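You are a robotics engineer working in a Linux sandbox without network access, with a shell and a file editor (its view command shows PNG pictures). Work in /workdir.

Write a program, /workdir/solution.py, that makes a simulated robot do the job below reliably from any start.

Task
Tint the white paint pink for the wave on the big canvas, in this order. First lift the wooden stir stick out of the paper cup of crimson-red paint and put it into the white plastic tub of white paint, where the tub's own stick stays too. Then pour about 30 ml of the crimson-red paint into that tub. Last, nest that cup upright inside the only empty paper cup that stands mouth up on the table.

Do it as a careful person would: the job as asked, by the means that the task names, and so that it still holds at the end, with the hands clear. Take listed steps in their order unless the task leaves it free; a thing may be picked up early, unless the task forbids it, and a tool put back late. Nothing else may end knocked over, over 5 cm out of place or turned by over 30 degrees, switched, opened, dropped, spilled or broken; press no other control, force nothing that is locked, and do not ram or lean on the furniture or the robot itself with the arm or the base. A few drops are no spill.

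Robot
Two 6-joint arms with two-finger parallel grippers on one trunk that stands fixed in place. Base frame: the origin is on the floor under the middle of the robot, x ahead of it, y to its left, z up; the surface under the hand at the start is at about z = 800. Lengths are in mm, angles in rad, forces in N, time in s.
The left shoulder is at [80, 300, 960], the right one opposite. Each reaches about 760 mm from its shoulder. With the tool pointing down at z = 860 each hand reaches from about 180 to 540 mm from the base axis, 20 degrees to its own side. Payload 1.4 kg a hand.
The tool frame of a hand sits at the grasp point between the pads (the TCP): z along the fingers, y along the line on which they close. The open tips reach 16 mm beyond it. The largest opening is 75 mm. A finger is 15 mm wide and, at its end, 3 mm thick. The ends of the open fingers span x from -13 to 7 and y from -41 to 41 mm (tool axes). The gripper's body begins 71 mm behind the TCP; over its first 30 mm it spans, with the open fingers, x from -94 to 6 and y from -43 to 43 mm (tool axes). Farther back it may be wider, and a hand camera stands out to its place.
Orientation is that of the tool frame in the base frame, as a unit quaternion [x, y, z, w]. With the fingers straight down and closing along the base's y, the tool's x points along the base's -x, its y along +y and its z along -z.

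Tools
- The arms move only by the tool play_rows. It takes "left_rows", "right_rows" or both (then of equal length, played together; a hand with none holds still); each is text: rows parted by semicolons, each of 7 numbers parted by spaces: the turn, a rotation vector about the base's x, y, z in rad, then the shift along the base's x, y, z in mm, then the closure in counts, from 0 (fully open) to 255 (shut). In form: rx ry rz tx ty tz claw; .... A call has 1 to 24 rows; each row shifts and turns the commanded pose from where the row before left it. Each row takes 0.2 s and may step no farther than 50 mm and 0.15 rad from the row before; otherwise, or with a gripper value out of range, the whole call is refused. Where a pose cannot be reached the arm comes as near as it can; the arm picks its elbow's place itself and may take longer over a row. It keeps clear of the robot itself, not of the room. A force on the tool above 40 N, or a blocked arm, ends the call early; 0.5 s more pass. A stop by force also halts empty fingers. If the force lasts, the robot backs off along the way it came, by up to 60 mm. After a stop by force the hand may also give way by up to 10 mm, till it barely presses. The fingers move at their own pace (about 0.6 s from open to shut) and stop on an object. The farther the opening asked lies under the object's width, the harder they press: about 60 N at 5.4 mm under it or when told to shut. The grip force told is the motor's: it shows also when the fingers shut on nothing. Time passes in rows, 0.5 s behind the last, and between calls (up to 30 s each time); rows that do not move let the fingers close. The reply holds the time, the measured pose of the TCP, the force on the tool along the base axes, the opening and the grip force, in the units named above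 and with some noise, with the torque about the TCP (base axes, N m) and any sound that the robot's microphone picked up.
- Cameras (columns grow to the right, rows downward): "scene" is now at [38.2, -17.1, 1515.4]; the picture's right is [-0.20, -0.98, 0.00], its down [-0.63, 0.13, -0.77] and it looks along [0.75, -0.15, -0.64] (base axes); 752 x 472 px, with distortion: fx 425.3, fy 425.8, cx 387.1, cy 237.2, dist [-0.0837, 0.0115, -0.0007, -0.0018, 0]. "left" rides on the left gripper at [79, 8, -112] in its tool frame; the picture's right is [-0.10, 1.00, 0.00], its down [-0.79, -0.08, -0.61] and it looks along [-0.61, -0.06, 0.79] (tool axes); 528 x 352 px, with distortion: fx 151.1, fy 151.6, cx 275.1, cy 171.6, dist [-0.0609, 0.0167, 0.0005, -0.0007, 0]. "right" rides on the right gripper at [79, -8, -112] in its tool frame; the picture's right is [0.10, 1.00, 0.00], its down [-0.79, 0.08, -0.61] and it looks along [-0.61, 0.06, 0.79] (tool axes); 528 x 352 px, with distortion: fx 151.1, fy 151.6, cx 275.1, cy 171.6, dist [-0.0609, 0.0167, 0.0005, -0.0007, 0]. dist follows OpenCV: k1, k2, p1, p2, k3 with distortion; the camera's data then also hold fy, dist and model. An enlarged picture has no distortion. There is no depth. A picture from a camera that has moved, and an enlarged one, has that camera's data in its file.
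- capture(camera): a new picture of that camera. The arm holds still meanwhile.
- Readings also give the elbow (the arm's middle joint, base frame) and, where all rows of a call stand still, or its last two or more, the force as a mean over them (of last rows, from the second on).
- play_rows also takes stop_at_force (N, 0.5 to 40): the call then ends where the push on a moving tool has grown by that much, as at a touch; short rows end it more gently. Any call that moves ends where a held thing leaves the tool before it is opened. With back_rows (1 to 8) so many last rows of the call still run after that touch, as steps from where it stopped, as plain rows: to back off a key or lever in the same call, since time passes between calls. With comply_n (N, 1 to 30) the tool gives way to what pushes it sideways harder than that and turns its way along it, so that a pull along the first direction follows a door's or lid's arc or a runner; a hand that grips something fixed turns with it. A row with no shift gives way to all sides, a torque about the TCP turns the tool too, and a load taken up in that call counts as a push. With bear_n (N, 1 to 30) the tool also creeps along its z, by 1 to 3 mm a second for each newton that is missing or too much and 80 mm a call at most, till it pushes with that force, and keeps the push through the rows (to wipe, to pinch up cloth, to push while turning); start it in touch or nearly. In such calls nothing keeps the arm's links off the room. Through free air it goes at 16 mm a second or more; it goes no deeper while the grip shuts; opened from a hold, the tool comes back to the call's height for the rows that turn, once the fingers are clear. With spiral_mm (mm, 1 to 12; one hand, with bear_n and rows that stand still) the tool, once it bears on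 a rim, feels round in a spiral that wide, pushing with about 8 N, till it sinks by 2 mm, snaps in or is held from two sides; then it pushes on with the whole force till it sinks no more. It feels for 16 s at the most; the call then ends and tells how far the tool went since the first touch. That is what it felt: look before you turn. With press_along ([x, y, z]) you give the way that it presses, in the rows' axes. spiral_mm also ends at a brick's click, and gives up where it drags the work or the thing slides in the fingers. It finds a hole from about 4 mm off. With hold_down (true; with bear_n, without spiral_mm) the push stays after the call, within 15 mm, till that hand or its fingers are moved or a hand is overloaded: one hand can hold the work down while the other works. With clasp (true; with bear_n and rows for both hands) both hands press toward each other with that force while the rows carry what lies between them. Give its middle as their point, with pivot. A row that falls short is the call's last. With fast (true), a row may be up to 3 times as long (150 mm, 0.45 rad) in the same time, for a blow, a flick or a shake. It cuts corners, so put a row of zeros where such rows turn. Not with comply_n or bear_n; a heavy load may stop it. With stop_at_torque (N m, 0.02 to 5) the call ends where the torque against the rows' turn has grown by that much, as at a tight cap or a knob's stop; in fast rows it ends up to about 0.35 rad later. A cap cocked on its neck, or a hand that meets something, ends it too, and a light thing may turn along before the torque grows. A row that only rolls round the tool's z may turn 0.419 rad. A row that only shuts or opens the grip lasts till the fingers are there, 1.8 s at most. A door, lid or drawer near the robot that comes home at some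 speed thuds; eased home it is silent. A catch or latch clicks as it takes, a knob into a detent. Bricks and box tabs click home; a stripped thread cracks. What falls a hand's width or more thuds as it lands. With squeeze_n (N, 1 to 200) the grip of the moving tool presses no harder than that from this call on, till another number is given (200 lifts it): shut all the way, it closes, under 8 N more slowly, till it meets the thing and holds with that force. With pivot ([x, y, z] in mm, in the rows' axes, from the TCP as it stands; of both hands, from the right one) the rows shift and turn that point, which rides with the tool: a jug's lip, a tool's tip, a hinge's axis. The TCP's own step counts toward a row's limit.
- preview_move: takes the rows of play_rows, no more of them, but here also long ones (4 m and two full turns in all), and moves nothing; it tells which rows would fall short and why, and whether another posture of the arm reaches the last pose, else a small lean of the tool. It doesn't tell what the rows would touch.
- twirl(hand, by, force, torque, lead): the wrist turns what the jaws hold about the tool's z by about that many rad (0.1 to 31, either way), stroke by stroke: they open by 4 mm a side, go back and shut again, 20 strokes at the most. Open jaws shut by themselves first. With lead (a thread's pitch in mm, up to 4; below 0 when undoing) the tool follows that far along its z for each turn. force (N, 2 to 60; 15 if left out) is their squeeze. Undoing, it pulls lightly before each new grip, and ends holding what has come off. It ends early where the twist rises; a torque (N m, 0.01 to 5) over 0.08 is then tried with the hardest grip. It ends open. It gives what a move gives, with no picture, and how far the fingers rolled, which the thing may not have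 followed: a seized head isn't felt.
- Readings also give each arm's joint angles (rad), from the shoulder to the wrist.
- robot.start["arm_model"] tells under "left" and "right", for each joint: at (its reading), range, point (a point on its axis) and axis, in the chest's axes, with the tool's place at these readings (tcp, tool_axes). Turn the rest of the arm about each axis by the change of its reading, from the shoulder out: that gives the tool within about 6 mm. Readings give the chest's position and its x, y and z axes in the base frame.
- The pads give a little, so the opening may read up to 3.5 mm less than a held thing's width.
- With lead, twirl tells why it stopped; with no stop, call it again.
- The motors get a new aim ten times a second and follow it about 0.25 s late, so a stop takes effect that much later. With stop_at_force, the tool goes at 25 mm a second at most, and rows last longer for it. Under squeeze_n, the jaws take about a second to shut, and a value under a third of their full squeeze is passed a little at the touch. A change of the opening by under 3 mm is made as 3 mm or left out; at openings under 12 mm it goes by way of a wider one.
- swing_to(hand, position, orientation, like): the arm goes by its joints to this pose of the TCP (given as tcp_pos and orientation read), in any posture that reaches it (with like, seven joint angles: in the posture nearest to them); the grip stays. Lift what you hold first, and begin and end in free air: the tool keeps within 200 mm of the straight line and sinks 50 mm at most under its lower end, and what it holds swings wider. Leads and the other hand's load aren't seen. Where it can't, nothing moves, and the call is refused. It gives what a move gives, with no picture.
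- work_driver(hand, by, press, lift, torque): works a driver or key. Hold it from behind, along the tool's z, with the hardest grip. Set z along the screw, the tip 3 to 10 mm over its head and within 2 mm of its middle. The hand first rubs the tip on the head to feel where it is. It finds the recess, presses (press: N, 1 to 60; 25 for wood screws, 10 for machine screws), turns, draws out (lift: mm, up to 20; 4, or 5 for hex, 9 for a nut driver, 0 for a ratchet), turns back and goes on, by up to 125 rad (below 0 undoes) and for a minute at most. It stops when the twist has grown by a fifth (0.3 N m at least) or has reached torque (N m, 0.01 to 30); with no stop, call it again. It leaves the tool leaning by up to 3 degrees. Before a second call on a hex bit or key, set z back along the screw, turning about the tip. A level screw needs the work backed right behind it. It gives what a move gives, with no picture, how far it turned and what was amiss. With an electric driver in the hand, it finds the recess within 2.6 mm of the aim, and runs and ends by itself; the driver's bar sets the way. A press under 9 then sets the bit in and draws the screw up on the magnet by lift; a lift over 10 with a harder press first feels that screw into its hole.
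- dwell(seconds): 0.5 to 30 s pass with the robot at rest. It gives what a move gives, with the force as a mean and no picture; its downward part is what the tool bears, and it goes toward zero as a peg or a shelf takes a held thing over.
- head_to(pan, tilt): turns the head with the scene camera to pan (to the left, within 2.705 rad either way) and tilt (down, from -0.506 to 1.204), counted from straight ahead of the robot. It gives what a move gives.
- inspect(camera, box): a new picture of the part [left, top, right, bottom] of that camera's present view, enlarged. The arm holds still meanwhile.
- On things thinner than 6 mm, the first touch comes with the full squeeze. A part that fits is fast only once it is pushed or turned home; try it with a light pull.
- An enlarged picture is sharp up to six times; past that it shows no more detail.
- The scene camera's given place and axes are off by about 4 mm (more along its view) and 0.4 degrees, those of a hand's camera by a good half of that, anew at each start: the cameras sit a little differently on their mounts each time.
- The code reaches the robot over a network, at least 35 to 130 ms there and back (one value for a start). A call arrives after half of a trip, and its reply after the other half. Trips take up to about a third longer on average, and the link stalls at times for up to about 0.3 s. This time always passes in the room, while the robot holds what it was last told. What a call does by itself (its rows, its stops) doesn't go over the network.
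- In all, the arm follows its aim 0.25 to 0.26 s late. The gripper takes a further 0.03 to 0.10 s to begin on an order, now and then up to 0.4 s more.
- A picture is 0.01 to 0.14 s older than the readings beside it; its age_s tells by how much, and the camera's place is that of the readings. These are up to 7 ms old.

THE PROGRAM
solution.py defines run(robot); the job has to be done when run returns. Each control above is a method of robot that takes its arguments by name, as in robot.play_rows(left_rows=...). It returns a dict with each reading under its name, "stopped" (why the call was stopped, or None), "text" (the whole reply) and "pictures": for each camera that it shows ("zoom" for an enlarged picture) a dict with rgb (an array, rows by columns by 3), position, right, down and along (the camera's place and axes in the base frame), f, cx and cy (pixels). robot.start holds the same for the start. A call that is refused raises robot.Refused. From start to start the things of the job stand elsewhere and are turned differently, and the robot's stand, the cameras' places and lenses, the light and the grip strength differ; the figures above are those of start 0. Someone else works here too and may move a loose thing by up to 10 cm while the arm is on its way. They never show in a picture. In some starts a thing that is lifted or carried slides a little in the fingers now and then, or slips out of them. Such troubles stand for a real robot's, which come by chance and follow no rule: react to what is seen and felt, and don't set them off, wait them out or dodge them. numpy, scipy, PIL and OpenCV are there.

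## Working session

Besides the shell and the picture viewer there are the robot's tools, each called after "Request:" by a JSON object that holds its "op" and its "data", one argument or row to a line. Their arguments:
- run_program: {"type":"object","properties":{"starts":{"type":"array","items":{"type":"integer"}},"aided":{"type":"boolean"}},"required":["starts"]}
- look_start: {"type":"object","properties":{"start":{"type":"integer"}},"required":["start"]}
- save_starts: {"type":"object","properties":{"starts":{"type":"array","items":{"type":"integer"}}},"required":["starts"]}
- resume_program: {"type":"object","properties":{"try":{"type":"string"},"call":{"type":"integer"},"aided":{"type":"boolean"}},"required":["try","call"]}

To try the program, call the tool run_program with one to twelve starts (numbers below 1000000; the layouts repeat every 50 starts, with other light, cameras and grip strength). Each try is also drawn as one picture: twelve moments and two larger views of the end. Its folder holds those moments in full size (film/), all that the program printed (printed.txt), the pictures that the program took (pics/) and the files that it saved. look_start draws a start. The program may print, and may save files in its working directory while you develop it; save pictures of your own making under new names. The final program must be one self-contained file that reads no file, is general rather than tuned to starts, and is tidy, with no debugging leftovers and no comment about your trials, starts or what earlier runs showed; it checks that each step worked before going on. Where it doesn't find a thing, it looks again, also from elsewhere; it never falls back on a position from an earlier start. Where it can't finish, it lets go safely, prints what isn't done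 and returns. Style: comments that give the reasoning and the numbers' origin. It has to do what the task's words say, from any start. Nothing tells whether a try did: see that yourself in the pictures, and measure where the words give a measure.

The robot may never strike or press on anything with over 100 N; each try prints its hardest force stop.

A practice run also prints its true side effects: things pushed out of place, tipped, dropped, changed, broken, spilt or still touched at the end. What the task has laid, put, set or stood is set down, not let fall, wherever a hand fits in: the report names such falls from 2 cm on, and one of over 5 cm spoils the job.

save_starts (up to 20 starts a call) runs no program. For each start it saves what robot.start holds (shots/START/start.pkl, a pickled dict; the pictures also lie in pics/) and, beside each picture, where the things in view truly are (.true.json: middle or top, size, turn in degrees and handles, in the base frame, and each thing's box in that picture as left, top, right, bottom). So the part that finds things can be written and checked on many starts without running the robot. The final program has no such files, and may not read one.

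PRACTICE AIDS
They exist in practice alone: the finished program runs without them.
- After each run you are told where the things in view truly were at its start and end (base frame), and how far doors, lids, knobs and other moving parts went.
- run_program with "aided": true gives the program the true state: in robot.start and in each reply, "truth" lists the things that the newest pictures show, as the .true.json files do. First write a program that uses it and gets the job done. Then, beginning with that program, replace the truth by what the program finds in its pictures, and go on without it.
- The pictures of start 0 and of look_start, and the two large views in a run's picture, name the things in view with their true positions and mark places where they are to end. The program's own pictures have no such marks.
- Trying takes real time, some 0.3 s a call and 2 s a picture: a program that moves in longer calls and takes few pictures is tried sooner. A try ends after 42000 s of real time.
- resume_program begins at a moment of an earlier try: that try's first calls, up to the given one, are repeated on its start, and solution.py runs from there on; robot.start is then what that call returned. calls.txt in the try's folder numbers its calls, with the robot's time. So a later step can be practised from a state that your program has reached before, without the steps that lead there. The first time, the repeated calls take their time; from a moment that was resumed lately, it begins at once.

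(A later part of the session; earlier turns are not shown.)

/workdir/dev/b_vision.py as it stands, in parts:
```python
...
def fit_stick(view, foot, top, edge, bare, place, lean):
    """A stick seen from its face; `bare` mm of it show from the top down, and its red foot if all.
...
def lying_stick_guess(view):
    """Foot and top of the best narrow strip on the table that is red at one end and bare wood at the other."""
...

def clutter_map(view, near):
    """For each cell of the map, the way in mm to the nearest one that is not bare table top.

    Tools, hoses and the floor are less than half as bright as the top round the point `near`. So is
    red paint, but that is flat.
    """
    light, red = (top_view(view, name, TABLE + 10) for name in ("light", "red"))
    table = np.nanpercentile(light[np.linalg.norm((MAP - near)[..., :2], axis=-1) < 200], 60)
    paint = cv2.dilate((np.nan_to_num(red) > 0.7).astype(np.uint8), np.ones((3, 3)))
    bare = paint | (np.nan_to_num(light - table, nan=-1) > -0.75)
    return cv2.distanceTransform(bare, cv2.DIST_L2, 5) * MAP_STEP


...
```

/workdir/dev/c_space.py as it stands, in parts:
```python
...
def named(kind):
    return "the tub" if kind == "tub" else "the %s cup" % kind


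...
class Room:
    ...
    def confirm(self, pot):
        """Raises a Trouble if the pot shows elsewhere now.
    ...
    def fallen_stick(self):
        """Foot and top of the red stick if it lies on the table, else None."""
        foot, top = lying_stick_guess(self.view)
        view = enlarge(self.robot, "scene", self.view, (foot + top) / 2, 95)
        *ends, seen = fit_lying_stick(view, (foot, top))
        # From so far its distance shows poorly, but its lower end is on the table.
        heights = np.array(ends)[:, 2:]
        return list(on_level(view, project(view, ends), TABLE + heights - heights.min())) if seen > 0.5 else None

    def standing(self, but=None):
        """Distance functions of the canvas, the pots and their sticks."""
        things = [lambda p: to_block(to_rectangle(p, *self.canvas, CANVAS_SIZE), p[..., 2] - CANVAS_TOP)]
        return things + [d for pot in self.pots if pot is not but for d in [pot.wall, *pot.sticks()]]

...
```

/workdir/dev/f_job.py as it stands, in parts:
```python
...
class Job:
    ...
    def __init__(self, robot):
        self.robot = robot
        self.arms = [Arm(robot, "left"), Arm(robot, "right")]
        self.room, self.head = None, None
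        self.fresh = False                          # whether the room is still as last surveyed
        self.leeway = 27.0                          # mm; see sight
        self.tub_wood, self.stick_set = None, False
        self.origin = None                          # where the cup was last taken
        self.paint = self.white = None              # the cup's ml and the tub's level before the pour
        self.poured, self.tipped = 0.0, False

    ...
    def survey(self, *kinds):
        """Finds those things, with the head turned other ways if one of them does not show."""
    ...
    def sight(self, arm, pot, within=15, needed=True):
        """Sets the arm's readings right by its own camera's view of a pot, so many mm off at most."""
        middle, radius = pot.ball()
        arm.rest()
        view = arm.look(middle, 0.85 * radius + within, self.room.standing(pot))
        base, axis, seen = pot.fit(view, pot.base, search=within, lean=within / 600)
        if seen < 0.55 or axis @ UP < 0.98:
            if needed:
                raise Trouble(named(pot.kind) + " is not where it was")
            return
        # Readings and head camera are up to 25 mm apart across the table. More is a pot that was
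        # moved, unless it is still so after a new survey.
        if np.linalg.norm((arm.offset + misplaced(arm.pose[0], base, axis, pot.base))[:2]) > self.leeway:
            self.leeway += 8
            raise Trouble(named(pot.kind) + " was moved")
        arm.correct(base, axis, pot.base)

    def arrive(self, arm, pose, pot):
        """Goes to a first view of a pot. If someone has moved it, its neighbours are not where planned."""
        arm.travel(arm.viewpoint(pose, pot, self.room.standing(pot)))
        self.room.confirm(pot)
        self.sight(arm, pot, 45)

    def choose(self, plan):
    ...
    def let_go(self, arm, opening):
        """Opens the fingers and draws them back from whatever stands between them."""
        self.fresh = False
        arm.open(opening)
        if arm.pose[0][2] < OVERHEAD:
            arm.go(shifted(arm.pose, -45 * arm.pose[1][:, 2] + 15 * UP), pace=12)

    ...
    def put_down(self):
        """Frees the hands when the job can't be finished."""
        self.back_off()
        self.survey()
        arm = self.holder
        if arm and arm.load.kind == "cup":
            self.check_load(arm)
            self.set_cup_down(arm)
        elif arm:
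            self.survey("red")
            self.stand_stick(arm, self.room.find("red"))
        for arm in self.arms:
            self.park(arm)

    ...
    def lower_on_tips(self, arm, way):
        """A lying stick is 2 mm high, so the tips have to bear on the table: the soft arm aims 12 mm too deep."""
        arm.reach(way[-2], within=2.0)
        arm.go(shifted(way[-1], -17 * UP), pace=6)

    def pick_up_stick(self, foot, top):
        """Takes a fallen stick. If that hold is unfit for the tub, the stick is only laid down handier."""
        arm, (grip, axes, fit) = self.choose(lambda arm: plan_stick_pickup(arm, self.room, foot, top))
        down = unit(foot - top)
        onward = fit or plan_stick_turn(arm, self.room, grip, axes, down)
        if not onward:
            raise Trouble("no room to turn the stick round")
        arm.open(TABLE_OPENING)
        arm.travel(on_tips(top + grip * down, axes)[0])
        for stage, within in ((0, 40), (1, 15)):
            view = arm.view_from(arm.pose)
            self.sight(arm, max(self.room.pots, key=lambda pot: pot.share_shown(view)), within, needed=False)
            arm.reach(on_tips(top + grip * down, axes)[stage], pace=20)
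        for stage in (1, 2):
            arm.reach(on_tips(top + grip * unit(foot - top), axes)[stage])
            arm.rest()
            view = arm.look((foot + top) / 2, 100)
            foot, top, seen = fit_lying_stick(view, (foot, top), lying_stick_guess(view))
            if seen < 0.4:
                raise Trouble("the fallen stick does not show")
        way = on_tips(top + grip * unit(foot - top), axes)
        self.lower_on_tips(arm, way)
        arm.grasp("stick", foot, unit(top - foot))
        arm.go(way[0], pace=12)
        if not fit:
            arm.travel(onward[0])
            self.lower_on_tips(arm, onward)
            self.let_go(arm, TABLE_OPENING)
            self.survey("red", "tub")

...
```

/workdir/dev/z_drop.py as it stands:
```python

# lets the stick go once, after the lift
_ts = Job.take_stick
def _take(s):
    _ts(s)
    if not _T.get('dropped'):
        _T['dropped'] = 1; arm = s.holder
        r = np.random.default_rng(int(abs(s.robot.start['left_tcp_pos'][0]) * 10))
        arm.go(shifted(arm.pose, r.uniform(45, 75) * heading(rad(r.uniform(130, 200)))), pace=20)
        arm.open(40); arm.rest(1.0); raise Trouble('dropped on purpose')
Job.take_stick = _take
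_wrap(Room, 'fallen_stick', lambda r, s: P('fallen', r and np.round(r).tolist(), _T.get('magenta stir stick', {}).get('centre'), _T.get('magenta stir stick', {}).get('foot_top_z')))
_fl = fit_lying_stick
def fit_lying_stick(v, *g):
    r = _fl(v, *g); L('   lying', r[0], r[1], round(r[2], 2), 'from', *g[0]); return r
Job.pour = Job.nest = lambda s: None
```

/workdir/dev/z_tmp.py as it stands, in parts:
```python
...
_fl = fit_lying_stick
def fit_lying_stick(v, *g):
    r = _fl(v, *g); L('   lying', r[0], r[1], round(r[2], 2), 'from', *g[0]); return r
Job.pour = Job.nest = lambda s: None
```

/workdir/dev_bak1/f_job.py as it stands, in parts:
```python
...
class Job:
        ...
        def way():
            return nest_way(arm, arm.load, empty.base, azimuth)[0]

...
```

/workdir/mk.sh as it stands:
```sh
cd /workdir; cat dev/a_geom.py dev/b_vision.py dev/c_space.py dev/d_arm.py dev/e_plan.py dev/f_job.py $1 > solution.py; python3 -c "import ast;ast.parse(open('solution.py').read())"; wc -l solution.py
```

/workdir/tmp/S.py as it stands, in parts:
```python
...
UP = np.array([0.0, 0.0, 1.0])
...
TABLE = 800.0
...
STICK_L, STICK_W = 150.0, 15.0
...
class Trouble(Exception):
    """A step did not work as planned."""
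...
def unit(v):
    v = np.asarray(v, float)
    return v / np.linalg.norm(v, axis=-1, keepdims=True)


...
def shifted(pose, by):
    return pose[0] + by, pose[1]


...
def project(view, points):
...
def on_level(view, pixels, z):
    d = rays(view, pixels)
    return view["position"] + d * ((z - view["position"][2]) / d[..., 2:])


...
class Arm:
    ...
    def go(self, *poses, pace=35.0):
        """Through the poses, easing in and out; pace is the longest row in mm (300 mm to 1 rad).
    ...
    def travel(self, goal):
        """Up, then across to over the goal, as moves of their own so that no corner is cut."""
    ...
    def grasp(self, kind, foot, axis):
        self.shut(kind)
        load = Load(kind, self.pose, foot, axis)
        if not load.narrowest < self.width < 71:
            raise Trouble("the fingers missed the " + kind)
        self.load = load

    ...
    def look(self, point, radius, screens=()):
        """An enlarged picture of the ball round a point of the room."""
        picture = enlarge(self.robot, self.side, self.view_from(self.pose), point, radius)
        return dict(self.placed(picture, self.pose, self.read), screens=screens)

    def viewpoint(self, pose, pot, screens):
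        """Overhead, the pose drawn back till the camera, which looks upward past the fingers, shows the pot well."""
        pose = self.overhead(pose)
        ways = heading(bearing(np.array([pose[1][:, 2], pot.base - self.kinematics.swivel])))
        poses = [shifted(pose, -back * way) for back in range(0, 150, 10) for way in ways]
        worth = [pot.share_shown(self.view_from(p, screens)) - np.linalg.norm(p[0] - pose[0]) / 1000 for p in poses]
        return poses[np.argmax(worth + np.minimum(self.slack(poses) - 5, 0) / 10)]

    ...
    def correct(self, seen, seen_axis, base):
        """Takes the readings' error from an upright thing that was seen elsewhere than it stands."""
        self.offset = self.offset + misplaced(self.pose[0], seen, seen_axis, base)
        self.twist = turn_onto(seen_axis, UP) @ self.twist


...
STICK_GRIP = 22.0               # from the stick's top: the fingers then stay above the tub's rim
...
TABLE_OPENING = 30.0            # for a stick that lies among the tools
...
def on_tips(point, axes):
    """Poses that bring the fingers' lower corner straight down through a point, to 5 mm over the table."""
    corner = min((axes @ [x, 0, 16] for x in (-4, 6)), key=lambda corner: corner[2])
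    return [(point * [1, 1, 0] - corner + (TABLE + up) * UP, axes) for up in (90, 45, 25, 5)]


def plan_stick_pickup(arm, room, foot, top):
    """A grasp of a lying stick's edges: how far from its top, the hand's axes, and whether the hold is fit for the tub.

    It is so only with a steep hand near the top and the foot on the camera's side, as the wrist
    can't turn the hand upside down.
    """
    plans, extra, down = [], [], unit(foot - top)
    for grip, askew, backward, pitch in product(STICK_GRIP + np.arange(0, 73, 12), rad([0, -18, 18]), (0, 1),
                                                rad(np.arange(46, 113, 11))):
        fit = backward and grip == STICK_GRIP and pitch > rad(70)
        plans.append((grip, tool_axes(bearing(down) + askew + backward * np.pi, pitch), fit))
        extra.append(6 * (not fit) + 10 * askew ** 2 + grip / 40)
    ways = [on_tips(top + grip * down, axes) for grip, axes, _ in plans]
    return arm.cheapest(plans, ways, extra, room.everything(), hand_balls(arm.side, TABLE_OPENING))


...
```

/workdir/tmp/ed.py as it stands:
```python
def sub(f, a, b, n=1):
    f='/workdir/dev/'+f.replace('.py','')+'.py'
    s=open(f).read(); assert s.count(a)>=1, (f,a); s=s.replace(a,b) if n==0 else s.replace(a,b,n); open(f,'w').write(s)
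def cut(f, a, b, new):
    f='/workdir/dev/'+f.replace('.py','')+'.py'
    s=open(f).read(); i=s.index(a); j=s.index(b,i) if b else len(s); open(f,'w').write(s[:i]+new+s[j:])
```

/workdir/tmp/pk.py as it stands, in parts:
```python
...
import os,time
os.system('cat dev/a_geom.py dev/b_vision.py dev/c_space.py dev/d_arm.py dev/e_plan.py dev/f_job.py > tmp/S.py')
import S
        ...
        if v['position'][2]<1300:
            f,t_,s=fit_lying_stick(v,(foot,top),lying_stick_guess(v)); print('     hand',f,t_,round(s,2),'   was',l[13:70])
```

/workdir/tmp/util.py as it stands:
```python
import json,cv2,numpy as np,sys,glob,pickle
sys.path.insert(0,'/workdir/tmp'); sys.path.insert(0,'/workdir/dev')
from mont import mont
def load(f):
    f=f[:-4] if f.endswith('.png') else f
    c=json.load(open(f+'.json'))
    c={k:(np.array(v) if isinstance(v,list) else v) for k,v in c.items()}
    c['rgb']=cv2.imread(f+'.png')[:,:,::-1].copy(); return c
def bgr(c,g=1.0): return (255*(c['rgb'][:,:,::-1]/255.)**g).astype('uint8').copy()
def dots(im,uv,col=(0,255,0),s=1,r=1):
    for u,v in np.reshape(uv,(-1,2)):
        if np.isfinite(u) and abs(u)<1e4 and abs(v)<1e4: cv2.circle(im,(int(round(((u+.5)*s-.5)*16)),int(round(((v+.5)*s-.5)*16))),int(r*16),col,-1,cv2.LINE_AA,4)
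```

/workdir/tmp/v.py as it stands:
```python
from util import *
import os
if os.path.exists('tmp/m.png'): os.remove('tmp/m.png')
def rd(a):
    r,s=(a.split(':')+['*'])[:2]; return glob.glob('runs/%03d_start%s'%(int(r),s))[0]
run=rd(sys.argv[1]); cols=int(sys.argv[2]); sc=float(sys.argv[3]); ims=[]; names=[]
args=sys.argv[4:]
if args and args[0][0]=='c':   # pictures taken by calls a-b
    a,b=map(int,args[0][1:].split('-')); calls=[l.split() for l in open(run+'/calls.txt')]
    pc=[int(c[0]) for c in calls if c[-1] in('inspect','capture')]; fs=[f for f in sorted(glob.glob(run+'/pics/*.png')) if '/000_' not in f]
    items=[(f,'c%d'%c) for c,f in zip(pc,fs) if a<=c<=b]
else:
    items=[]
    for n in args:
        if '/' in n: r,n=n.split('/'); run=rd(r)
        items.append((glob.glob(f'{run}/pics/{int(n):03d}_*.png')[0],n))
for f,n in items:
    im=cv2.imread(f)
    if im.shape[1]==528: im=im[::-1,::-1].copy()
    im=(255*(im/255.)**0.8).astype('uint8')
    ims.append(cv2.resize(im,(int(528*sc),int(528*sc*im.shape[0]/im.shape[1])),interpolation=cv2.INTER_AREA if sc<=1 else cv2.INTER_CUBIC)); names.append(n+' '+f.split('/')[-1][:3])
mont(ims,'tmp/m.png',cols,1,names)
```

View /workdir/tmp/m.png

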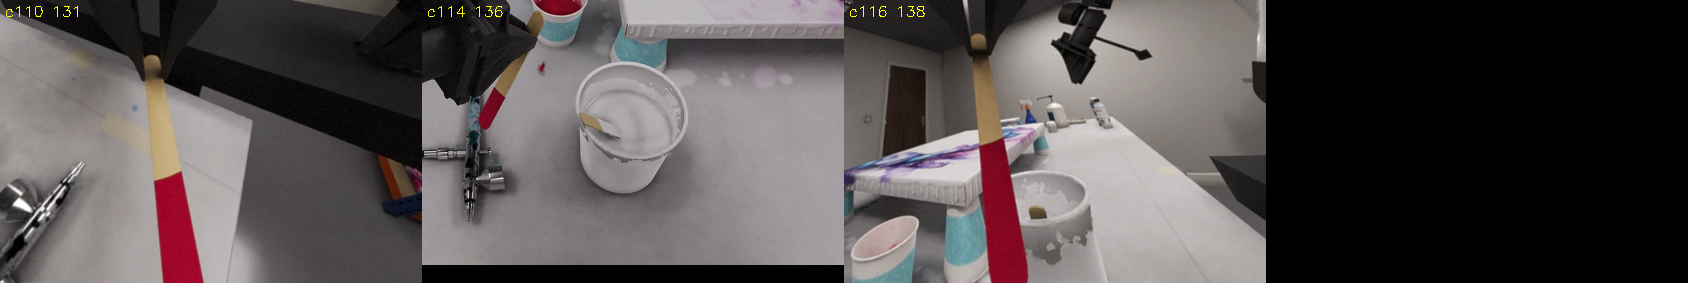

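```bash
cd /workdir/tmp; python3 - <<'E'
from ed import *
sub('f_job','''        """Sets the arm's readings right by its own camera's view of a pot, so many mm off at most."""''','''        """Sets the arm's readings right by its camera's view of a pot, so many mm off at most; tells if it showed."""''')
sub('f_job','''                raise Trouble(named(pot.kind) + " is not where it was")
            return
''','''                raise Trouble(named(pot.kind) + " is not where it was")
            return False
''')
sub('f_job','''        arm.correct(base, axis, pot.base)

''','''        arm.correct(base, axis, pot.base)
        return True

''')
sub('f_job','''        """Goes to a first view of a pot. If someone has moved it, its neighbours are not where planned."""
        arm.travel(arm.viewpoint(pose, pot, self.room.standing(pot)))
        self.room.confirm(pot)
        self.sight(arm, pot, 45)
''','''        """Goes to a first view of a pot, or to one from the side if what the hand holds is in the way."""
        pose = arm.viewpoint(pose, pot, self.room.standing(pot))
        for aside in (0, 60, -60):
            arm.travel(shifted(pose, aside * pose[1][:, 1]))
            self.room.confirm(pot)                  # if it was moved, its neighbours are not where planned
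            if self.sight(arm, pot, 45, needed=aside < 0):
                return
''')
sub('f_job','''        self.tub_wood, self.stick_set = None, False
''','''        self.tub_wood, self.stick_set = None, False
        self.stick_lay = None                       # the way by which a fallen stick was taken
''')
sub('f_job','''        elif arm:
            self.survey("red")''','''        elif arm and self.stick_lay:
            self.lay_stick(arm, self.stick_lay)
        elif arm:
            self.survey("red")''')
sub('f_job','''    def pick_up_stick(''','''    def lay_stick(self, arm, way):
        arm.travel(way[0])
        self.lower_on_tips(arm, way)
        self.let_go(arm, TABLE_OPENING)

    def pick_up_stick(''')
sub('f_job','''        way = on_tips(top + grip * unit(foot - top), axes)
        self.lower_on_tips(arm, way)
        arm.grasp("stick", foot, unit(top - foot))
        arm.go(way[0], pace=12)
        if not fit:
            arm.travel(onward[0])
            self.lower_on_tips(arm, onward)
            self.let_go(arm, TABLE_OPENING)
''','''        self.stick_lay = on_tips(top + grip * unit(foot - top), axes)
        self.lower_on_tips(arm, self.stick_lay)
        arm.grasp("stick", foot, unit(top - foot))
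        arm.go(self.stick_lay[0], pace=12)
        if not fit:
            self.lay_stick(arm, onward)
''')
E
cd ..; python3 tmp/v.py 64:29 3 1 c47-47; cat dev/z_dbg.py dev/z_drop.py > dev/z_tmp.py; sh mk.sh dev/z_tmp.py
```

```text
1881 solution.py
```

View /workdir/tmp/m.png

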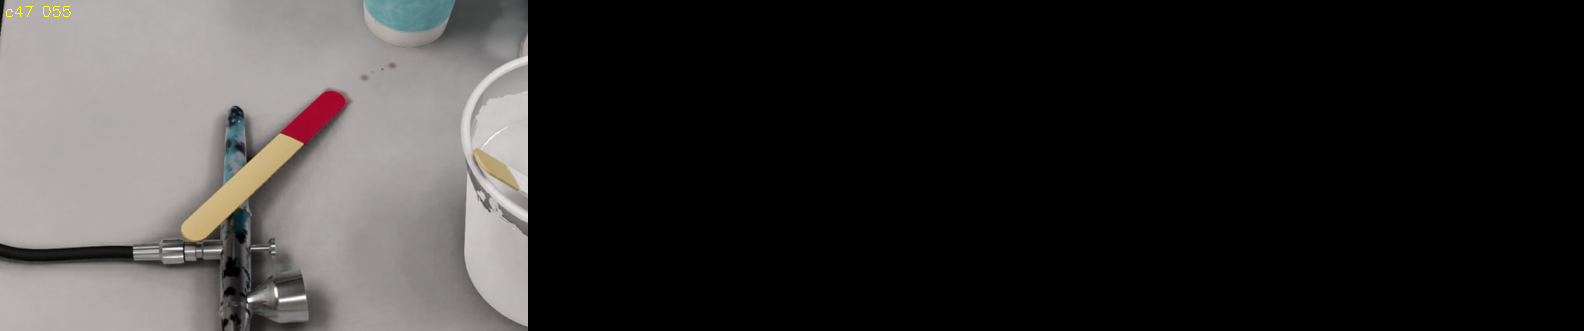

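```bash
cd /workdir/tmp; python3 - <<'E'
from ed import *
sub('e_plan',"STICK_GRIP + np.arange(0, 73, 12)","np.arange(STICK_GRIP, 135, 12)")
E
cd ..; cat dev/z_dbg.py dev/z_drop.py > dev/z_tmp.py; sh mk.sh dev/z_tmp.py
```

```text
1881 solution.py
```

Request:
{"op": "run_program", "data": {
  "starts": [18,29,5,41],
  "aided": true
}}

```text
start 18: the program ran to its end; ended at 279 s after 217 calls; force stops 0; side effects: none; picture: runs/065_start18/film.png
truly, at the start (base frame, mm): magenta stir stick middle [575.0, -62.0, 867.0], turned 148.0 degrees; white paint tub middle [410.0, -135.0, 854.0], turned 90.0 degrees; magenta paint cup middle [593.0, -73.0, 839.0], turned 90.0 degrees; empty paper cup middle [674.0, 94.0, 839.0], turned 152.0 degrees; white stir stick middle [407.0, -126.0, 861.0], turned 109.0 degrees; upturned paper cup middle [554.0, -178.0, 839.0], turned -50.0 degrees; airbrush middle [422.0, 42.0, 808.0], turned 179.0 degrees; airbrush trigger middle [412.0, 15.0, 811.0], slid to -0.0 (shut 0.0, open 3.0); large wet canvas middle [750.0, -450.0, 893.0], turned 90.0 degrees; blue stir stick middle [658.0, -18.0, 867.0], turned -173.0 degrees; blue paint cup middle [679.0, -16.0, 839.0], turned 90.0 degrees; upturned paper cup middle [554.0, -722.0, 839.0], turned -50.0 degrees
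truly, at the end (base frame, mm): magenta stir stick middle [300.0, 92.0, 801.0], turned 48.0 degrees; white paint tub middle [410.0, -135.0, 854.0], turned 90.0 degrees; magenta paint cup middle [593.0, -72.0, 839.0], turned 92.0 degrees; empty paper cup middle [674.0, 94.0, 839.0], turned 152.0 degrees; white stir stick middle [407.0, -126.0, 861.0], turned 109.0 degrees; upturned paper cup middle [554.0, -178.0, 839.0], turned -50.0 degrees; upturned paper cup middle [554.0, -722.0, 839.0], turned -50.0 degrees
truly, parts that move: airbrush trigger slides from 0 (shut) to 3 (open) mm: -0 at the start, -0 to -0 on the way, -0 at the end
Setback: dropped on purpose
Setback: the fingers missed the stick
Setback: the fingers missed the stick
Setback: the fingers missed the stick
Setback: the fingers missed the stick
Not done: the stick is not in the tub; the paint is not poured; the cup is not nested
shut l 14.4 [550.4 -42.1 905.9] az-28 p25 F [-0.2, 0.1, 1.9] dz 7.4
release stick [531.  -56.5 895.8] tilt 36.2
TROUBLE 39 dropped on purpose
fallen [[511.0, -51.0, 800.0], [389.0, 35.0, 820.0]] [447.0, -12.0, 811.0] [800.0, 823.0]
shut l 14.0 [473.9 -42.3 815.5] az-35 p67 F [3.4, -2.4, 6.4] dz 19.0
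release stick [255.1  27.  797.3] tilt 77.7
fallen [[250.0, 40.0, 808.0], [353.0, 152.0, 800.0]] [300.0, 92.0, 801.0] [800.0, 802.0]
shut l 0.0 [346.2 132.2 816. ] az47 p79 F [-0.2, 0.8, 11.1] dz 14.6
TROUBLE 108 the fingers missed the stick
fallen [[251.0, 40.0, 808.0], [353.0, 152.0, 800.0]] [300.0, 92.0, 801.0] [800.0, 802.0]
shut l 0.0 [346.3 131.9 815.6] az47 p79 F [0.3, 0.2, 9.4] dz 14.4
TROUBLE 140 the fingers missed the stick
fallen [[250.0, 40.0, 808.0], [353.0, 152.0, 800.0]] [300.0, 92.0, 801.0] [800.0, 802.0]
shut l 0.0 [345.6 133.6 815.5] az47 p79 F [-2.3, 0.4, 8.9] dz 14.1
TROUBLE 171 the fingers missed the stick
fallen [[250.0, 40.0, 808.0], [353.0, 152.0, 800.0]] [300.0, 92.0, 801.0] [800.0, 802.0]
shut l 0.0 [345.1 133.5 816. ] az48 p79 F [-1.9, 0.8, 9.2] dz 14.0
TROUBLE 205 the fingers missed the stick
peak MB 211 limit (-1, -1) (-1, -1)

start 29: the program ran to its end; ended at 76 s after 82 calls; force stops 0; side effects: none; picture: runs/065_start29/film.png
truly, at the start (base frame, mm): magenta stir stick middle [675.0, -112.0, 867.0], turned 148.0 degrees; white paint tub middle [510.0, -185.0, 854.0], turned 90.0 degrees; magenta paint cup middle [693.0, -123.0, 839.0], turned 90.0 degrees; empty paper cup middle [766.0, 92.0, 839.0], turned -64.0 degrees; white stir stick middle [507.0, -176.0, 861.0], turned 109.0 degrees; upturned paper cup middle [654.0, -228.0, 839.0], turned -50.0 degrees; airbrush trigger middle [512.0, -35.0, 811.0], slid to -0.0 (shut 0.0, open 3.0); airbrush middle [522.0, -8.0, 808.0], turned 179.0 degrees; blue stir stick middle [758.0, -68.0, 867.0], turned -173.0 degrees
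truly, at the end (base frame, mm): magenta stir stick middle [574.0, -37.0, 811.0], turned 140.0 degrees; white paint tub middle [510.0, -185.0, 854.0], turned 90.0 degrees; magenta paint cup middle [692.0, -123.0, 839.0], turned 90.0 degrees; empty paper cup middle [766.0, 92.0, 839.0], turned -64.0 degrees; white stir stick middle [507.0, -176.0, 861.0], turned 109.0 degrees; upturned paper cup middle [654.0, -228.0, 839.0], turned -50.0 degrees
truly, parts that move: airbrush trigger slides from 0 (shut) to 3 (open) mm: -0 at the start, -0 to -0 on the way, -0 at the end
Setback: dropped on purpose
Setback: no arm has a clear way
Setback: no arm has a clear way
Setback: no arm has a clear way
Setback: no arm has a clear way
Not done: the stick is not in the tub; the paint is not poured; the cup is not nested
shut l 14.3 [ 645.3 -104.8  910.9] az-32 p20 F [-4.6, 2.6, 0.6] dz 9.3
release stick [644.7 -91.4 895.9] tilt 35.1
TROUBLE 37 dropped on purpose
fallen [[627.0, -92.0, 800.0], [515.0, 4.0, 818.0]] [574.0, -37.0, 811.0] [800.0, 823.0]
TROUBLE 47 no arm has a clear way
fallen [[627.0, -92.0, 800.0], [513.0, 4.0, 821.0]] [574.0, -37.0, 811.0] [800.0, 823.0]
TROUBLE 56 no arm has a clear way
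fallen [[627.0, -93.0, 800.0], [518.0, 5.0, 815.0]] [574.0, -37.0, 811.0] [800.0, 823.0]
TROUBLE 65 no arm has a clear way
fallen [[627.0, -92.0, 800.0], [513.0, 4.0, 821.0]] [574.0, -37.0, 811.0] [800.0, 823.0]
TROUBLE 74 no arm has a clear way
peak MB 211 limit (-1, -1) (-1, -1)

start 5: the program ran to its end; ended at 106 s after 96 calls; force stops 0; side effects: none; picture: runs/065_start5/film.png
truly, at the start (base frame, mm): magenta stir stick middle [675.0, -12.0, 867.0], turned 148.0 degrees; white paint tub middle [510.0, -85.0, 854.0], turned 90.0 degrees; magenta paint cup middle [693.0, -23.0, 839.0], turned 90.0 degrees; empty paper cup middle [683.0, 118.0, 839.0], turned -157.0 degrees; white stir stick middle [507.0, -76.0, 861.0], turned 109.0 degrees; airbrush middle [522.0, 92.0, 808.0], turned 179.0 degrees; airbrush trigger middle [512.0, 65.0, 811.0], slid to -0.0 (shut 0.0, open 3.0); upturned paper cup middle [654.0, -128.0, 839.0], turned -50.0 degrees
truly, at the end (base frame, mm): magenta stir stick middle [579.0, 72.0, 812.0], turned 138.0 degrees; white paint tub middle [510.0, -85.0, 854.0], turned 90.0 degrees; magenta paint cup middle [693.0, -23.0, 839.0], turned 90.0 degrees; empty paper cup middle [683.0, 118.0, 839.0], turned -157.0 degrees; white stir stick middle [507.0, -76.0, 861.0], turned 109.0 degrees
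truly, parts that move: airbrush trigger slides from 0 (shut) to 3 (open) mm: -0 at the start, -0 to -0 on the way, -0 at the end
Setback: dropped on purpose
Setback: the left arm fell short
Setback: no arm has a clear way
Setback: no arm has a clear way
Setback: no arm has a clear way
Not done: the stick is not in the tub; the paint is not poured; the cup is not nested
shut l 14.2 [641.7   4.9 907.5] az-32 p25 F [-0.1, -0.3, 2.3] dz 4.5
release stick [640.1  26.3 898.3] tilt 37.4
TROUBLE 37 dropped on purpose
fallen [[628.0, 23.0, 800.0], [516.0, 120.0, 822.0]] [579.0, 72.0, 812.0] [800.0, 824.0]
TROUBLE 57 the left arm fell short
fallen [[627.0, 22.0, 800.0], [522.0, 123.0, 815.0]] [579.0, 72.0, 812.0] [800.0, 824.0]
TROUBLE 70 no arm has a clear way
fallen [[627.0, 22.0, 800.0], [522.0, 123.0, 815.0]] [579.0, 72.0, 812.0] [800.0, 824.0]
TROUBLE 79 no arm has a clear way
fallen [[628.0, 23.0, 800.0], [516.0, 120.0, 822.0]] [579.0, 72.0, 812.0] [800.0, 824.0]
TROUBLE 88 no arm has a clear way
peak MB 212 limit (-1, -1) (-1, -1)

start 41: the program ran to its end; ended at 310 s after 217 calls; force stops 0; side effects: none; picture: runs/065_start41/film.png
truly, at the start (base frame, mm): magenta stir stick middle [675.0, -62.0, 867.0], turned 148.0 degrees; white paint tub middle [510.0, -135.0, 854.0], turned 90.0 degrees; magenta paint cup middle [693.0, -73.0, 839.0], turned 90.0 degrees; empty paper cup middle [724.0, 105.0, 839.0], turned 61.0 degrees; white stir stick middle [507.0, -126.0, 861.0], turned 109.0 degrees; upturned paper cup middle [654.0, -178.0, 839.0], turned -50.0 degrees; airbrush middle [522.0, 42.0, 808.0], turned 179.0 degrees; airbrush trigger middle [512.0, 15.0, 811.0], slid to -0.0 (shut 0.0, open 3.0)
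truly, at the end (base frame, mm): magenta stir stick middle [469.0, 145.0, 805.0], turned -16.0 degrees; white paint tub middle [510.0, -135.0, 854.0], turned 90.0 degrees; magenta paint cup middle [693.0, -73.0, 839.0], turned 90.0 degrees; empty paper cup middle [724.0, 105.0, 839.0], turned 61.0 degrees; white stir stick middle [507.0, -126.0, 861.0], turned 109.0 degrees
truly, parts that move: airbrush trigger slides from 0 (shut) to 3 (open) mm: -0 at the start, -0 to -0 on the way, -0 at the end
Setback: dropped on purpose
Setback: stopped in row 12 (left hand): the held thing left the tool; the commanded pose is now the measured one
Setback: stopped in row 16 (left hand): the held thing left the tool; the commanded pose is now the measured one
Setback: the tub is not where it was
Setback: stopped in row 19 (left hand): the held thing left the tool; the commanded pose is now the measured one
Not done: the stick is not in the tub; the paint is not poured; the cup is not nested
shut l 14.3 [646.3 -53.3 908.6] az-32 p25 F [4.4, -2.6, -1.0] dz -9.8
release stick [641.3 -74.5 901.1] tilt 36.9
TROUBLE 40 dropped on purpose
fallen [[620.0, -71.0, 800.0], [501.0, 23.0, 816.0]] [566.0, -17.0, 810.0] [800.0, 820.0]
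shut l 14.1 [557.6 -13.  816.2] az-38 p56 F [1.4, -1.1, 3.8] dz 18.7
release stick [414.8 130.2 797.8] tilt 80.8
fallen [[413.0, 134.0, 800.0], [304.0, 29.0, 803.0]] [367.0, 89.0, 801.0] [800.0, 802.0]
shut l 14.1 [323.3  42.3 814.7] az-133 p79 F [-2.1, 0.3, 8.0] dz 15.6
STOPPED stopped in row 12 (left hand): the held thing left the tool; the commanded pose is now the measured one
TROUBLE 110 stopped in row 12 (left hand): the held thing left the tool; the commanded pose is now the measured one
release stick [415.8 135.4 892.8] tilt 91.3
fallen [[407.0, 130.0, 800.0], [312.0, 12.0, 803.0]] [368.0, 78.0, 801.0] [800.0, 802.0]
shut l 14.1 [330.2  30.  814.7] az-126 p79 F [0.3, -0.3, 7.3] dz 14.6
STOPPED stopped in row 16 (left hand): the held thing left the tool; the commanded pose is now the measured one
TROUBLE 147 stopped in row 16 (left hand): the held thing left the tool; the commanded pose is now the measured one
release stick [383.5  86.7 931.1] tilt 55.7
fallen [[386.0, 56.0, 802.0], [334.0, -85.0, 800.0]] [367.0, -7.0, 801.0] [800.0, 802.0]
shut l 14.1 [344.8 -65.5 816.2] az-108 p79 F [1.4, -1.9, 5.8] dz 16.7
TROUBLE 194 the tub is not where it was
STOPPED stopped in row 19 (left hand): the held thing left the tool; the commanded pose is now the measured one
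TROUBLE 207 stopped in row 19 (left hand): the held thing left the tool; the commanded pose is now the measured one
release stick [327.8 157.6 949.6] tilt 38.6
peak MB 212 limit (-1, -1) (-1, -1)
```

```bash
cd /workdir; awk '$1>=88 && $1<=109' runs/065_start18/log.txt | cut -c1-170 | grep -v survey; echo; awk '$1>=98 && $1<=148' runs/065_start41/log.txt | cut -c1-170 | grep -E "TRUTH|load|shut|lying|STOPPED"; echo; awk '$1>=48 && $1<=58' runs/065_start5/log.txt | cut -c1-200 | grep -v survey; python3 tmp/v.py 65:18 3 1 c98-108
```

```text
 88    lying [247.1  38.9 819. ] [347.8 149.8 811. ] 1.0 from [252.8  40.3 800. ] [353.2 151.7 800. ]
 88 fallen [[250.0, 40.0, 808.0], [353.0, 152.0, 800.0]] [300.0, 92.0, 801.0] [800.0, 802.0]
 92   sight [17.8 11.8 -0.1] ax [-1.3 -1.2] off [-10.3 -13.9  -1.1] twist [ 2.2  2.  -0.1] tcp-base [-354.4  141.7  164.5]
 93 reach l [339.8 138.  906.9] az48 p79 miss [-1.4  2.1 -0.8] tw [-0.  -0.2  0.1] lead [-0.5  0.  -0.1] slack 117
 95   sight [1.7 2.4 0.5] ax [-0.1 -0.1] off [-11.9 -16.1  -1.5] twist [ 2.   2.1 -0.1] tcp-base [-344.3  150.1  105.7]
 96 reach l [339.8 138.  861.9] az48 p79 miss [-0.7  2.   0. ] tw [ 0.  -0.2  0.1] lead [-0.5  0.  -0.1] slack 152
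 97 reach l [339.8 138.  861.9] az48 p79 miss [-2.2  1.4 -0.2] tw [ 0.2  0.4 -0.2] lead [-0.5  0.  -0.1] slack 149
 99    weak fit_stick 0.6
 99    weak fit_stick 0.59
 99    weak fit_stick 0.59
 99    weak fit_stick 0.6
 99    weak fit_stick 0.61
 99    lying [264.5  31.1 813.2] [358.1 147.5 799.7] 0.61 from [250.5  39.6 808.1] [352.7 152.2 800. ]
100 reach l [346.3 132.5 841.9] az48 p79 miss [-1.2  1.3 -1.1] tw [-0.   0.2  0.1] lead [-0.5  0.  -0.1] slack 160
102    weak fit_stick 0.58
102    weak fit_stick 0.57
102    weak fit_stick 0.57
102    weak fit_stick 0.56
102    weak fit_stick 0.58
102    lying [265.4  30.9 811.2] [359.  147.3 798. ] 0.58 from [264.5  31.1 813.2] [358.1 147.5 799.7]
105 reach l [347.2 132.4 841.9] az48 p79 miss [-2.6  0.6 -0.6] tw [0.3 0.6 0.1] lead [ 0.3 -1.3  0.4] slack 160
108 shut l 0.0 [346.2 132.2 816. ] az47 p79 F [-0.2, 0.8, 11.1] dz 14.6
108 TROUBLE 108 the fingers missed the stick

102    lying [416.9 133.8 803.8] [308.6  30.1 799.8] 1.0 from [412.7 133.9 800. ] [303.6  28.8 802.8]
105    lying [416.5 134.  802.5] [308.2  30.2 799.3] 1.0 from [416.9 133.8 803.8] [308.6  30.1 799.8]
109 shut l 14.1 [323.3  42.3 814.7] az-133 p79 F [-2.1, 0.3, 8.0] dz 15.6
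110    TRUTH magenta stir stick [368.0, 78.0, 801.0] -129.0 0 [800.0, 802.0]
110 STOPPED stopped in row 12 (left hand): the held thing left the tool; the commanded pose is now the measured one
112 shut l 0.0 [323.   43.3 904.8] az-138 p79 F [0.0, 0.9, 0.4] dz -0.4
124    lying [403.4 128.4 806.8] [309.   11.9 809.3] 1.0 from [406.2 131.1 800. ] [313.8  12.9 800. ]
136    lying [412.3 129.6 803.4] [317.1  13.7 799.4] 1.0 from [407.  129.6 800. ] [311.7  11.9 802.5]
139    lying [412.6 130.8 803.4] [317.8  14.6 798.6] 1.0 from [412.3 129.6 803.4] [317.1  13.7 799.4]
143 shut l 14.1 [330.2  30.  814.7] az-126 p79 F [0.3, -0.3, 7.3] dz 14.6
144    TRUTH magenta stir stick [367.0, 80.0, 890.0] -130.0 1 [889.0, 891.0]
145   load stick [136.5  -1.1  -0.3] [-0.5  5.7] w 14.1
146    TRUTH magenta stir stick [367.0, 79.0, 958.0] -130.0 1 [957.0, 959.0]
147    TRUTH magenta stir stick [367.0, -7.0, 801.0] -111.0 0 [800.0, 802.0]
147 STOPPED stopped in row 16 (left hand): the held thing left the tool; the commanded pose is now the measured one
148 shut l 0.0 [ 364.8  -16.3 1018.7] az-77 p48 F [0.6, 0.7, -0.5] dz -0.2

 48    lying [627.2  22.9 800.7] [515.2 120.1 823. ] 0.65 from [632.2  16.3 800. ] [531.8 127.7 800. ]
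 48 fallen [[628.0, 23.0, 800.0], [516.0, 120.0, 822.0]] [579.0, 72.0, 812.0] [800.0, 824.0]
 53   sight [-3.7  1.3  0.9] ax [ 1.3 -0.2] off [-10.   -1.3   3.5] twist [ 1.4 -4.3  0. ] tcp-base [-191.    19.6  151.4]
 57 TROUBLE 57 the left arm fell short
```

View /workdir/tmp/m.png

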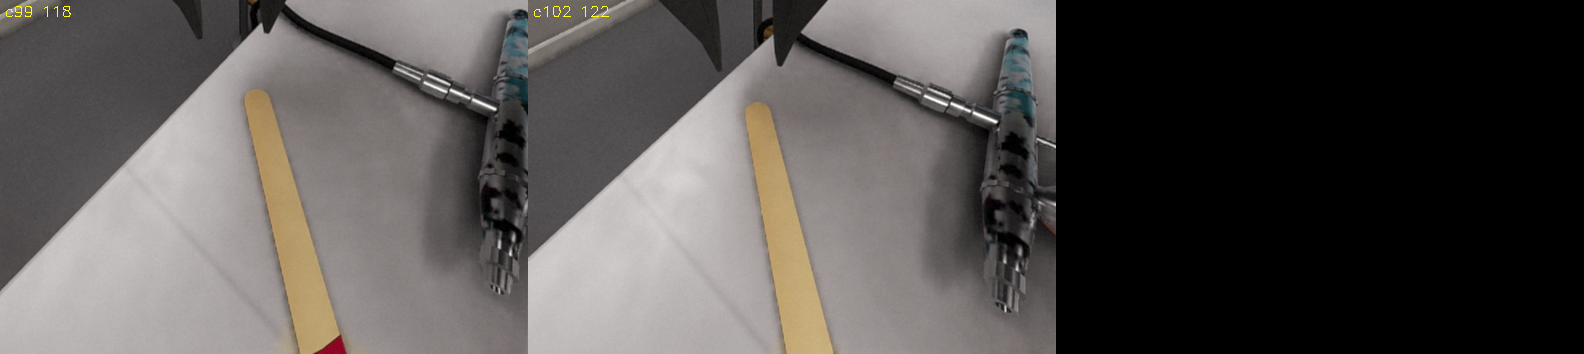

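```bash
cd /workdir/tmp; python3 - <<'E'
from ed import *
cut('b_vision','def fit_lying_stick','def clutter_map','''def fit_lying_stick(view, guesses):
    """Its foot and top and the share seen, by the best of some guesses of them; the first is the likeliest."""
    fits = []
    for foot, top in guesses:
        middle, half = (foot + top) / 2, STICK_L / 2 * unit(top - foot)
        fits.append(fit_stick(view, middle - half, middle + half, unit(np.cross(UP, half)), STICK_L, 5.0, 0.05))
    return max(fits, key=lambda fit: fit[2] - np.linalg.norm(np.subtract(fit[:2], guesses[0])) / 600)


''')
cut('c_space','''        *ends, seen = fit_lying_stick(view, (foot, top))''','''        # From so far''','''        rests = np.array([(0, 0), (0, 12), (0, 24), (12, 0), (24, 0)])[..., None]      # an end may lie on a tool
        *ends, seen = fit_lying_stick(view, on_level(view, project(view, [foot, top]), TABLE + rests))
''')
sub('f_job','''            view = arm.look((foot + top) / 2, 100)
            foot, top, seen = fit_lying_stick(view, (foot, top), lying_stick_guess(view))
            if seen < 0.4:
''','''            # A far pot sets the readings right to about 30 mm only.
            guesses = [np.array([foot, top]) + [x, y, 0] for x, y in product((0, -14, 14, -28, 28), repeat=2)]
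            foot, top, seen = fit_lying_stick(arm.look((foot + top) / 2, 100), guesses)
            if seen < 0.6:
''')
E
cd ..; grep -n "def fallen_stick" -A12 dev/c_space.py; sed -i 's/def fit_lying_stick(v, \*g):/def fit_lying_stick(v, g):/; s/_fl(v, \*g)/_fl(v, g)/' dev/z_drop.py; export OMP_NUM_THREADS=1 OPENBLAS_NUM_THREADS=1; sed -i 's/fit_lying_stick(v,(foot,top),lying_stick_guess(v))/fit_lying_stick(v,[np.array([foot, top]) + [x, y, 0] for x, y in product((0, -14, 14, -28, 28), repeat=2)])/; s/06\[123\]/06[35]/' tmp/pk.py; time python3 tmp/pk.py | cut -c1-150;  cat dev/z_dbg.py dev/z_drop.py > dev/z_tmp.py; sh mk.sh dev/z_tmp.py
```

```text
130:    def fallen_stick(self):
131-        """Foot and top of the red stick if it lies on the table, else None."""
132-        foot, top = lying_stick_guess(self.view)
133-        view = enlarge(self.robot, "scene", self.view, (foot + top) / 2, 95)
134-        rests = np.array([(0, 0), (0, 12), (0, 24), (12, 0), (24, 0)])[..., None]      # an end may lie on a tool
135-        *ends, seen = fit_lying_stick(view, on_level(view, project(view, [foot, top]), TABLE + rests))
136-        # From so far its distance shows poorly, but its lower end is on the table.
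137-        heights = np.array(ends)[:, 2:]
138-        return list(on_level(view, project(view, ends), TABLE + heights - heights.min())) if seen > 0.5 else None
139-
140-    def standing(self, but=None):
141-        """Distance functions of the canvas, the pots and their sticks."""
142-        things = [lambda p: to_block(to_rectangle(p, *self.canvas, CANVAS_SIZE), p[..., 2] - CANVAS_TOP)]
runs/063_start12 [[528.0, -53.0, 800.0], [383.0, -9.0, 801.0]]  [452.0, -33.0, 801.0] [800.0, 802.0] 1.6s
   left 8.6 [ 46.  -17.1  68.    0. ] True
   right 8.6 [ 34.  -17.1  79.    0. ] True
     hand [520.7 -50.4 798.2] [376.2 -10.9 805.6] 1.0    was [520.4 -49.3 799.7] [376.   -9.8 807.4] 1.0 from [528.3 -
     hand [520.7 -50.1 797.5] [376.1 -10.8 803.9] 1.0    was [519.6 -48.8 799.5] [375.   -9.5 806.3] 1.0 from [520.4 -
runs/063_start18 [[532.0, -45.0, 800.0], [400.0, 25.0, 818.0]]  [463.0, -14.0, 810.0] [800.0, 820.0] 1.6s
   left 9.6 [ 82.  -27.8  68.    0. ] True
   right 9.6 [ 82.  -27.8  68.    0. ] True
     hand [526.3 -50.4 817. ] [393.4  15.2 839.5] 0.96    was [544.6 -35.2 810.9] [410.8  32.4 808.7] 0.11 from [531.8 
     hand [528.8 -48.5 816.1] [394.9  15.6 837.4] 0.95    was [530.8 -63.6 797.7] [412.8  29.  795.5] 0.2 from [531.8 -
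runs/063_start33 None  50 fallen None [596.0, -23.0, 807.0] [800.0, 815.0] 1.7s
runs/063_start7 [[546.0, -51.0, 800.0], [426.0, 39.0, 822.0]]  [490.0, -3.0, 812.0] [800.0, 825.0] 1.7s
   left 10.1 [106.  -36.9  57.    0. ] True
   right 10.6 [106.  -36.9  57.    0. ] True
runs/065_start18 [[511.0, -51.0, 800.0], [389.0, 35.0, 820.0]]  [447.0, -12.0, 811.0] [800.0, 823.0] 1.7s
   left 10.2 [106.  -35.1  68.    0. ] True
   right 10.2 [106.  -35.1  68.    0. ] True
     hand [507.9 -57.8 814.3] [384.   22.8 839.6] 0.99    was [510.1 -61.  801.4] [386.   17.9 830.9] 1.0 from [510.6 -
     hand [506.  -60.7 812.2] [381.9  19.9 836.9] 1.0    was [508.3 -64.7 800.1] [384.4  14.2 830.4] 1.0 from [510.1 -
runs/065_start29 [[627.0, -92.0, 800.0], [513.0, 4.0, 821.0]]  [574.0, -37.0, 811.0] [800.0, 823.0] 1.6s
1882 solution.pyTraceback (most recent call last):
  File "/workdir/tmp/pk.py", line 15, in <module>
    start=pickle.load(open('shots/%d/start.pkl'%st,'rb'))
                      ~~~~^^^^^^^^^^^^^^^^^^^^^^^^^^^^^^
FileNotFoundError: [Errno 2] No such file or directory: 'shots/41/start.pkl'

real	0m30.306s
user	0m28.649s
sys	0m0.439s
```

```bash
cd /workdir; sed -i 's/^Job.pour = Job.nest = lambda s: None/Job.nest = lambda s: None; Job.pour = lambda s: s.room.fallen_stick()/' dev/z_drop.py; cat dev/z_dbg.py dev/z_drop.py > dev/z_tmp.py; sh mk.sh dev/z_tmp.py; rm -rf runs/05[78]_*/pics runs/06[12]_*/pics; df -h . | tail -1
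```

```text
1882 solution.py
/dev/vda        252G  2.3G   79G   3% /
```

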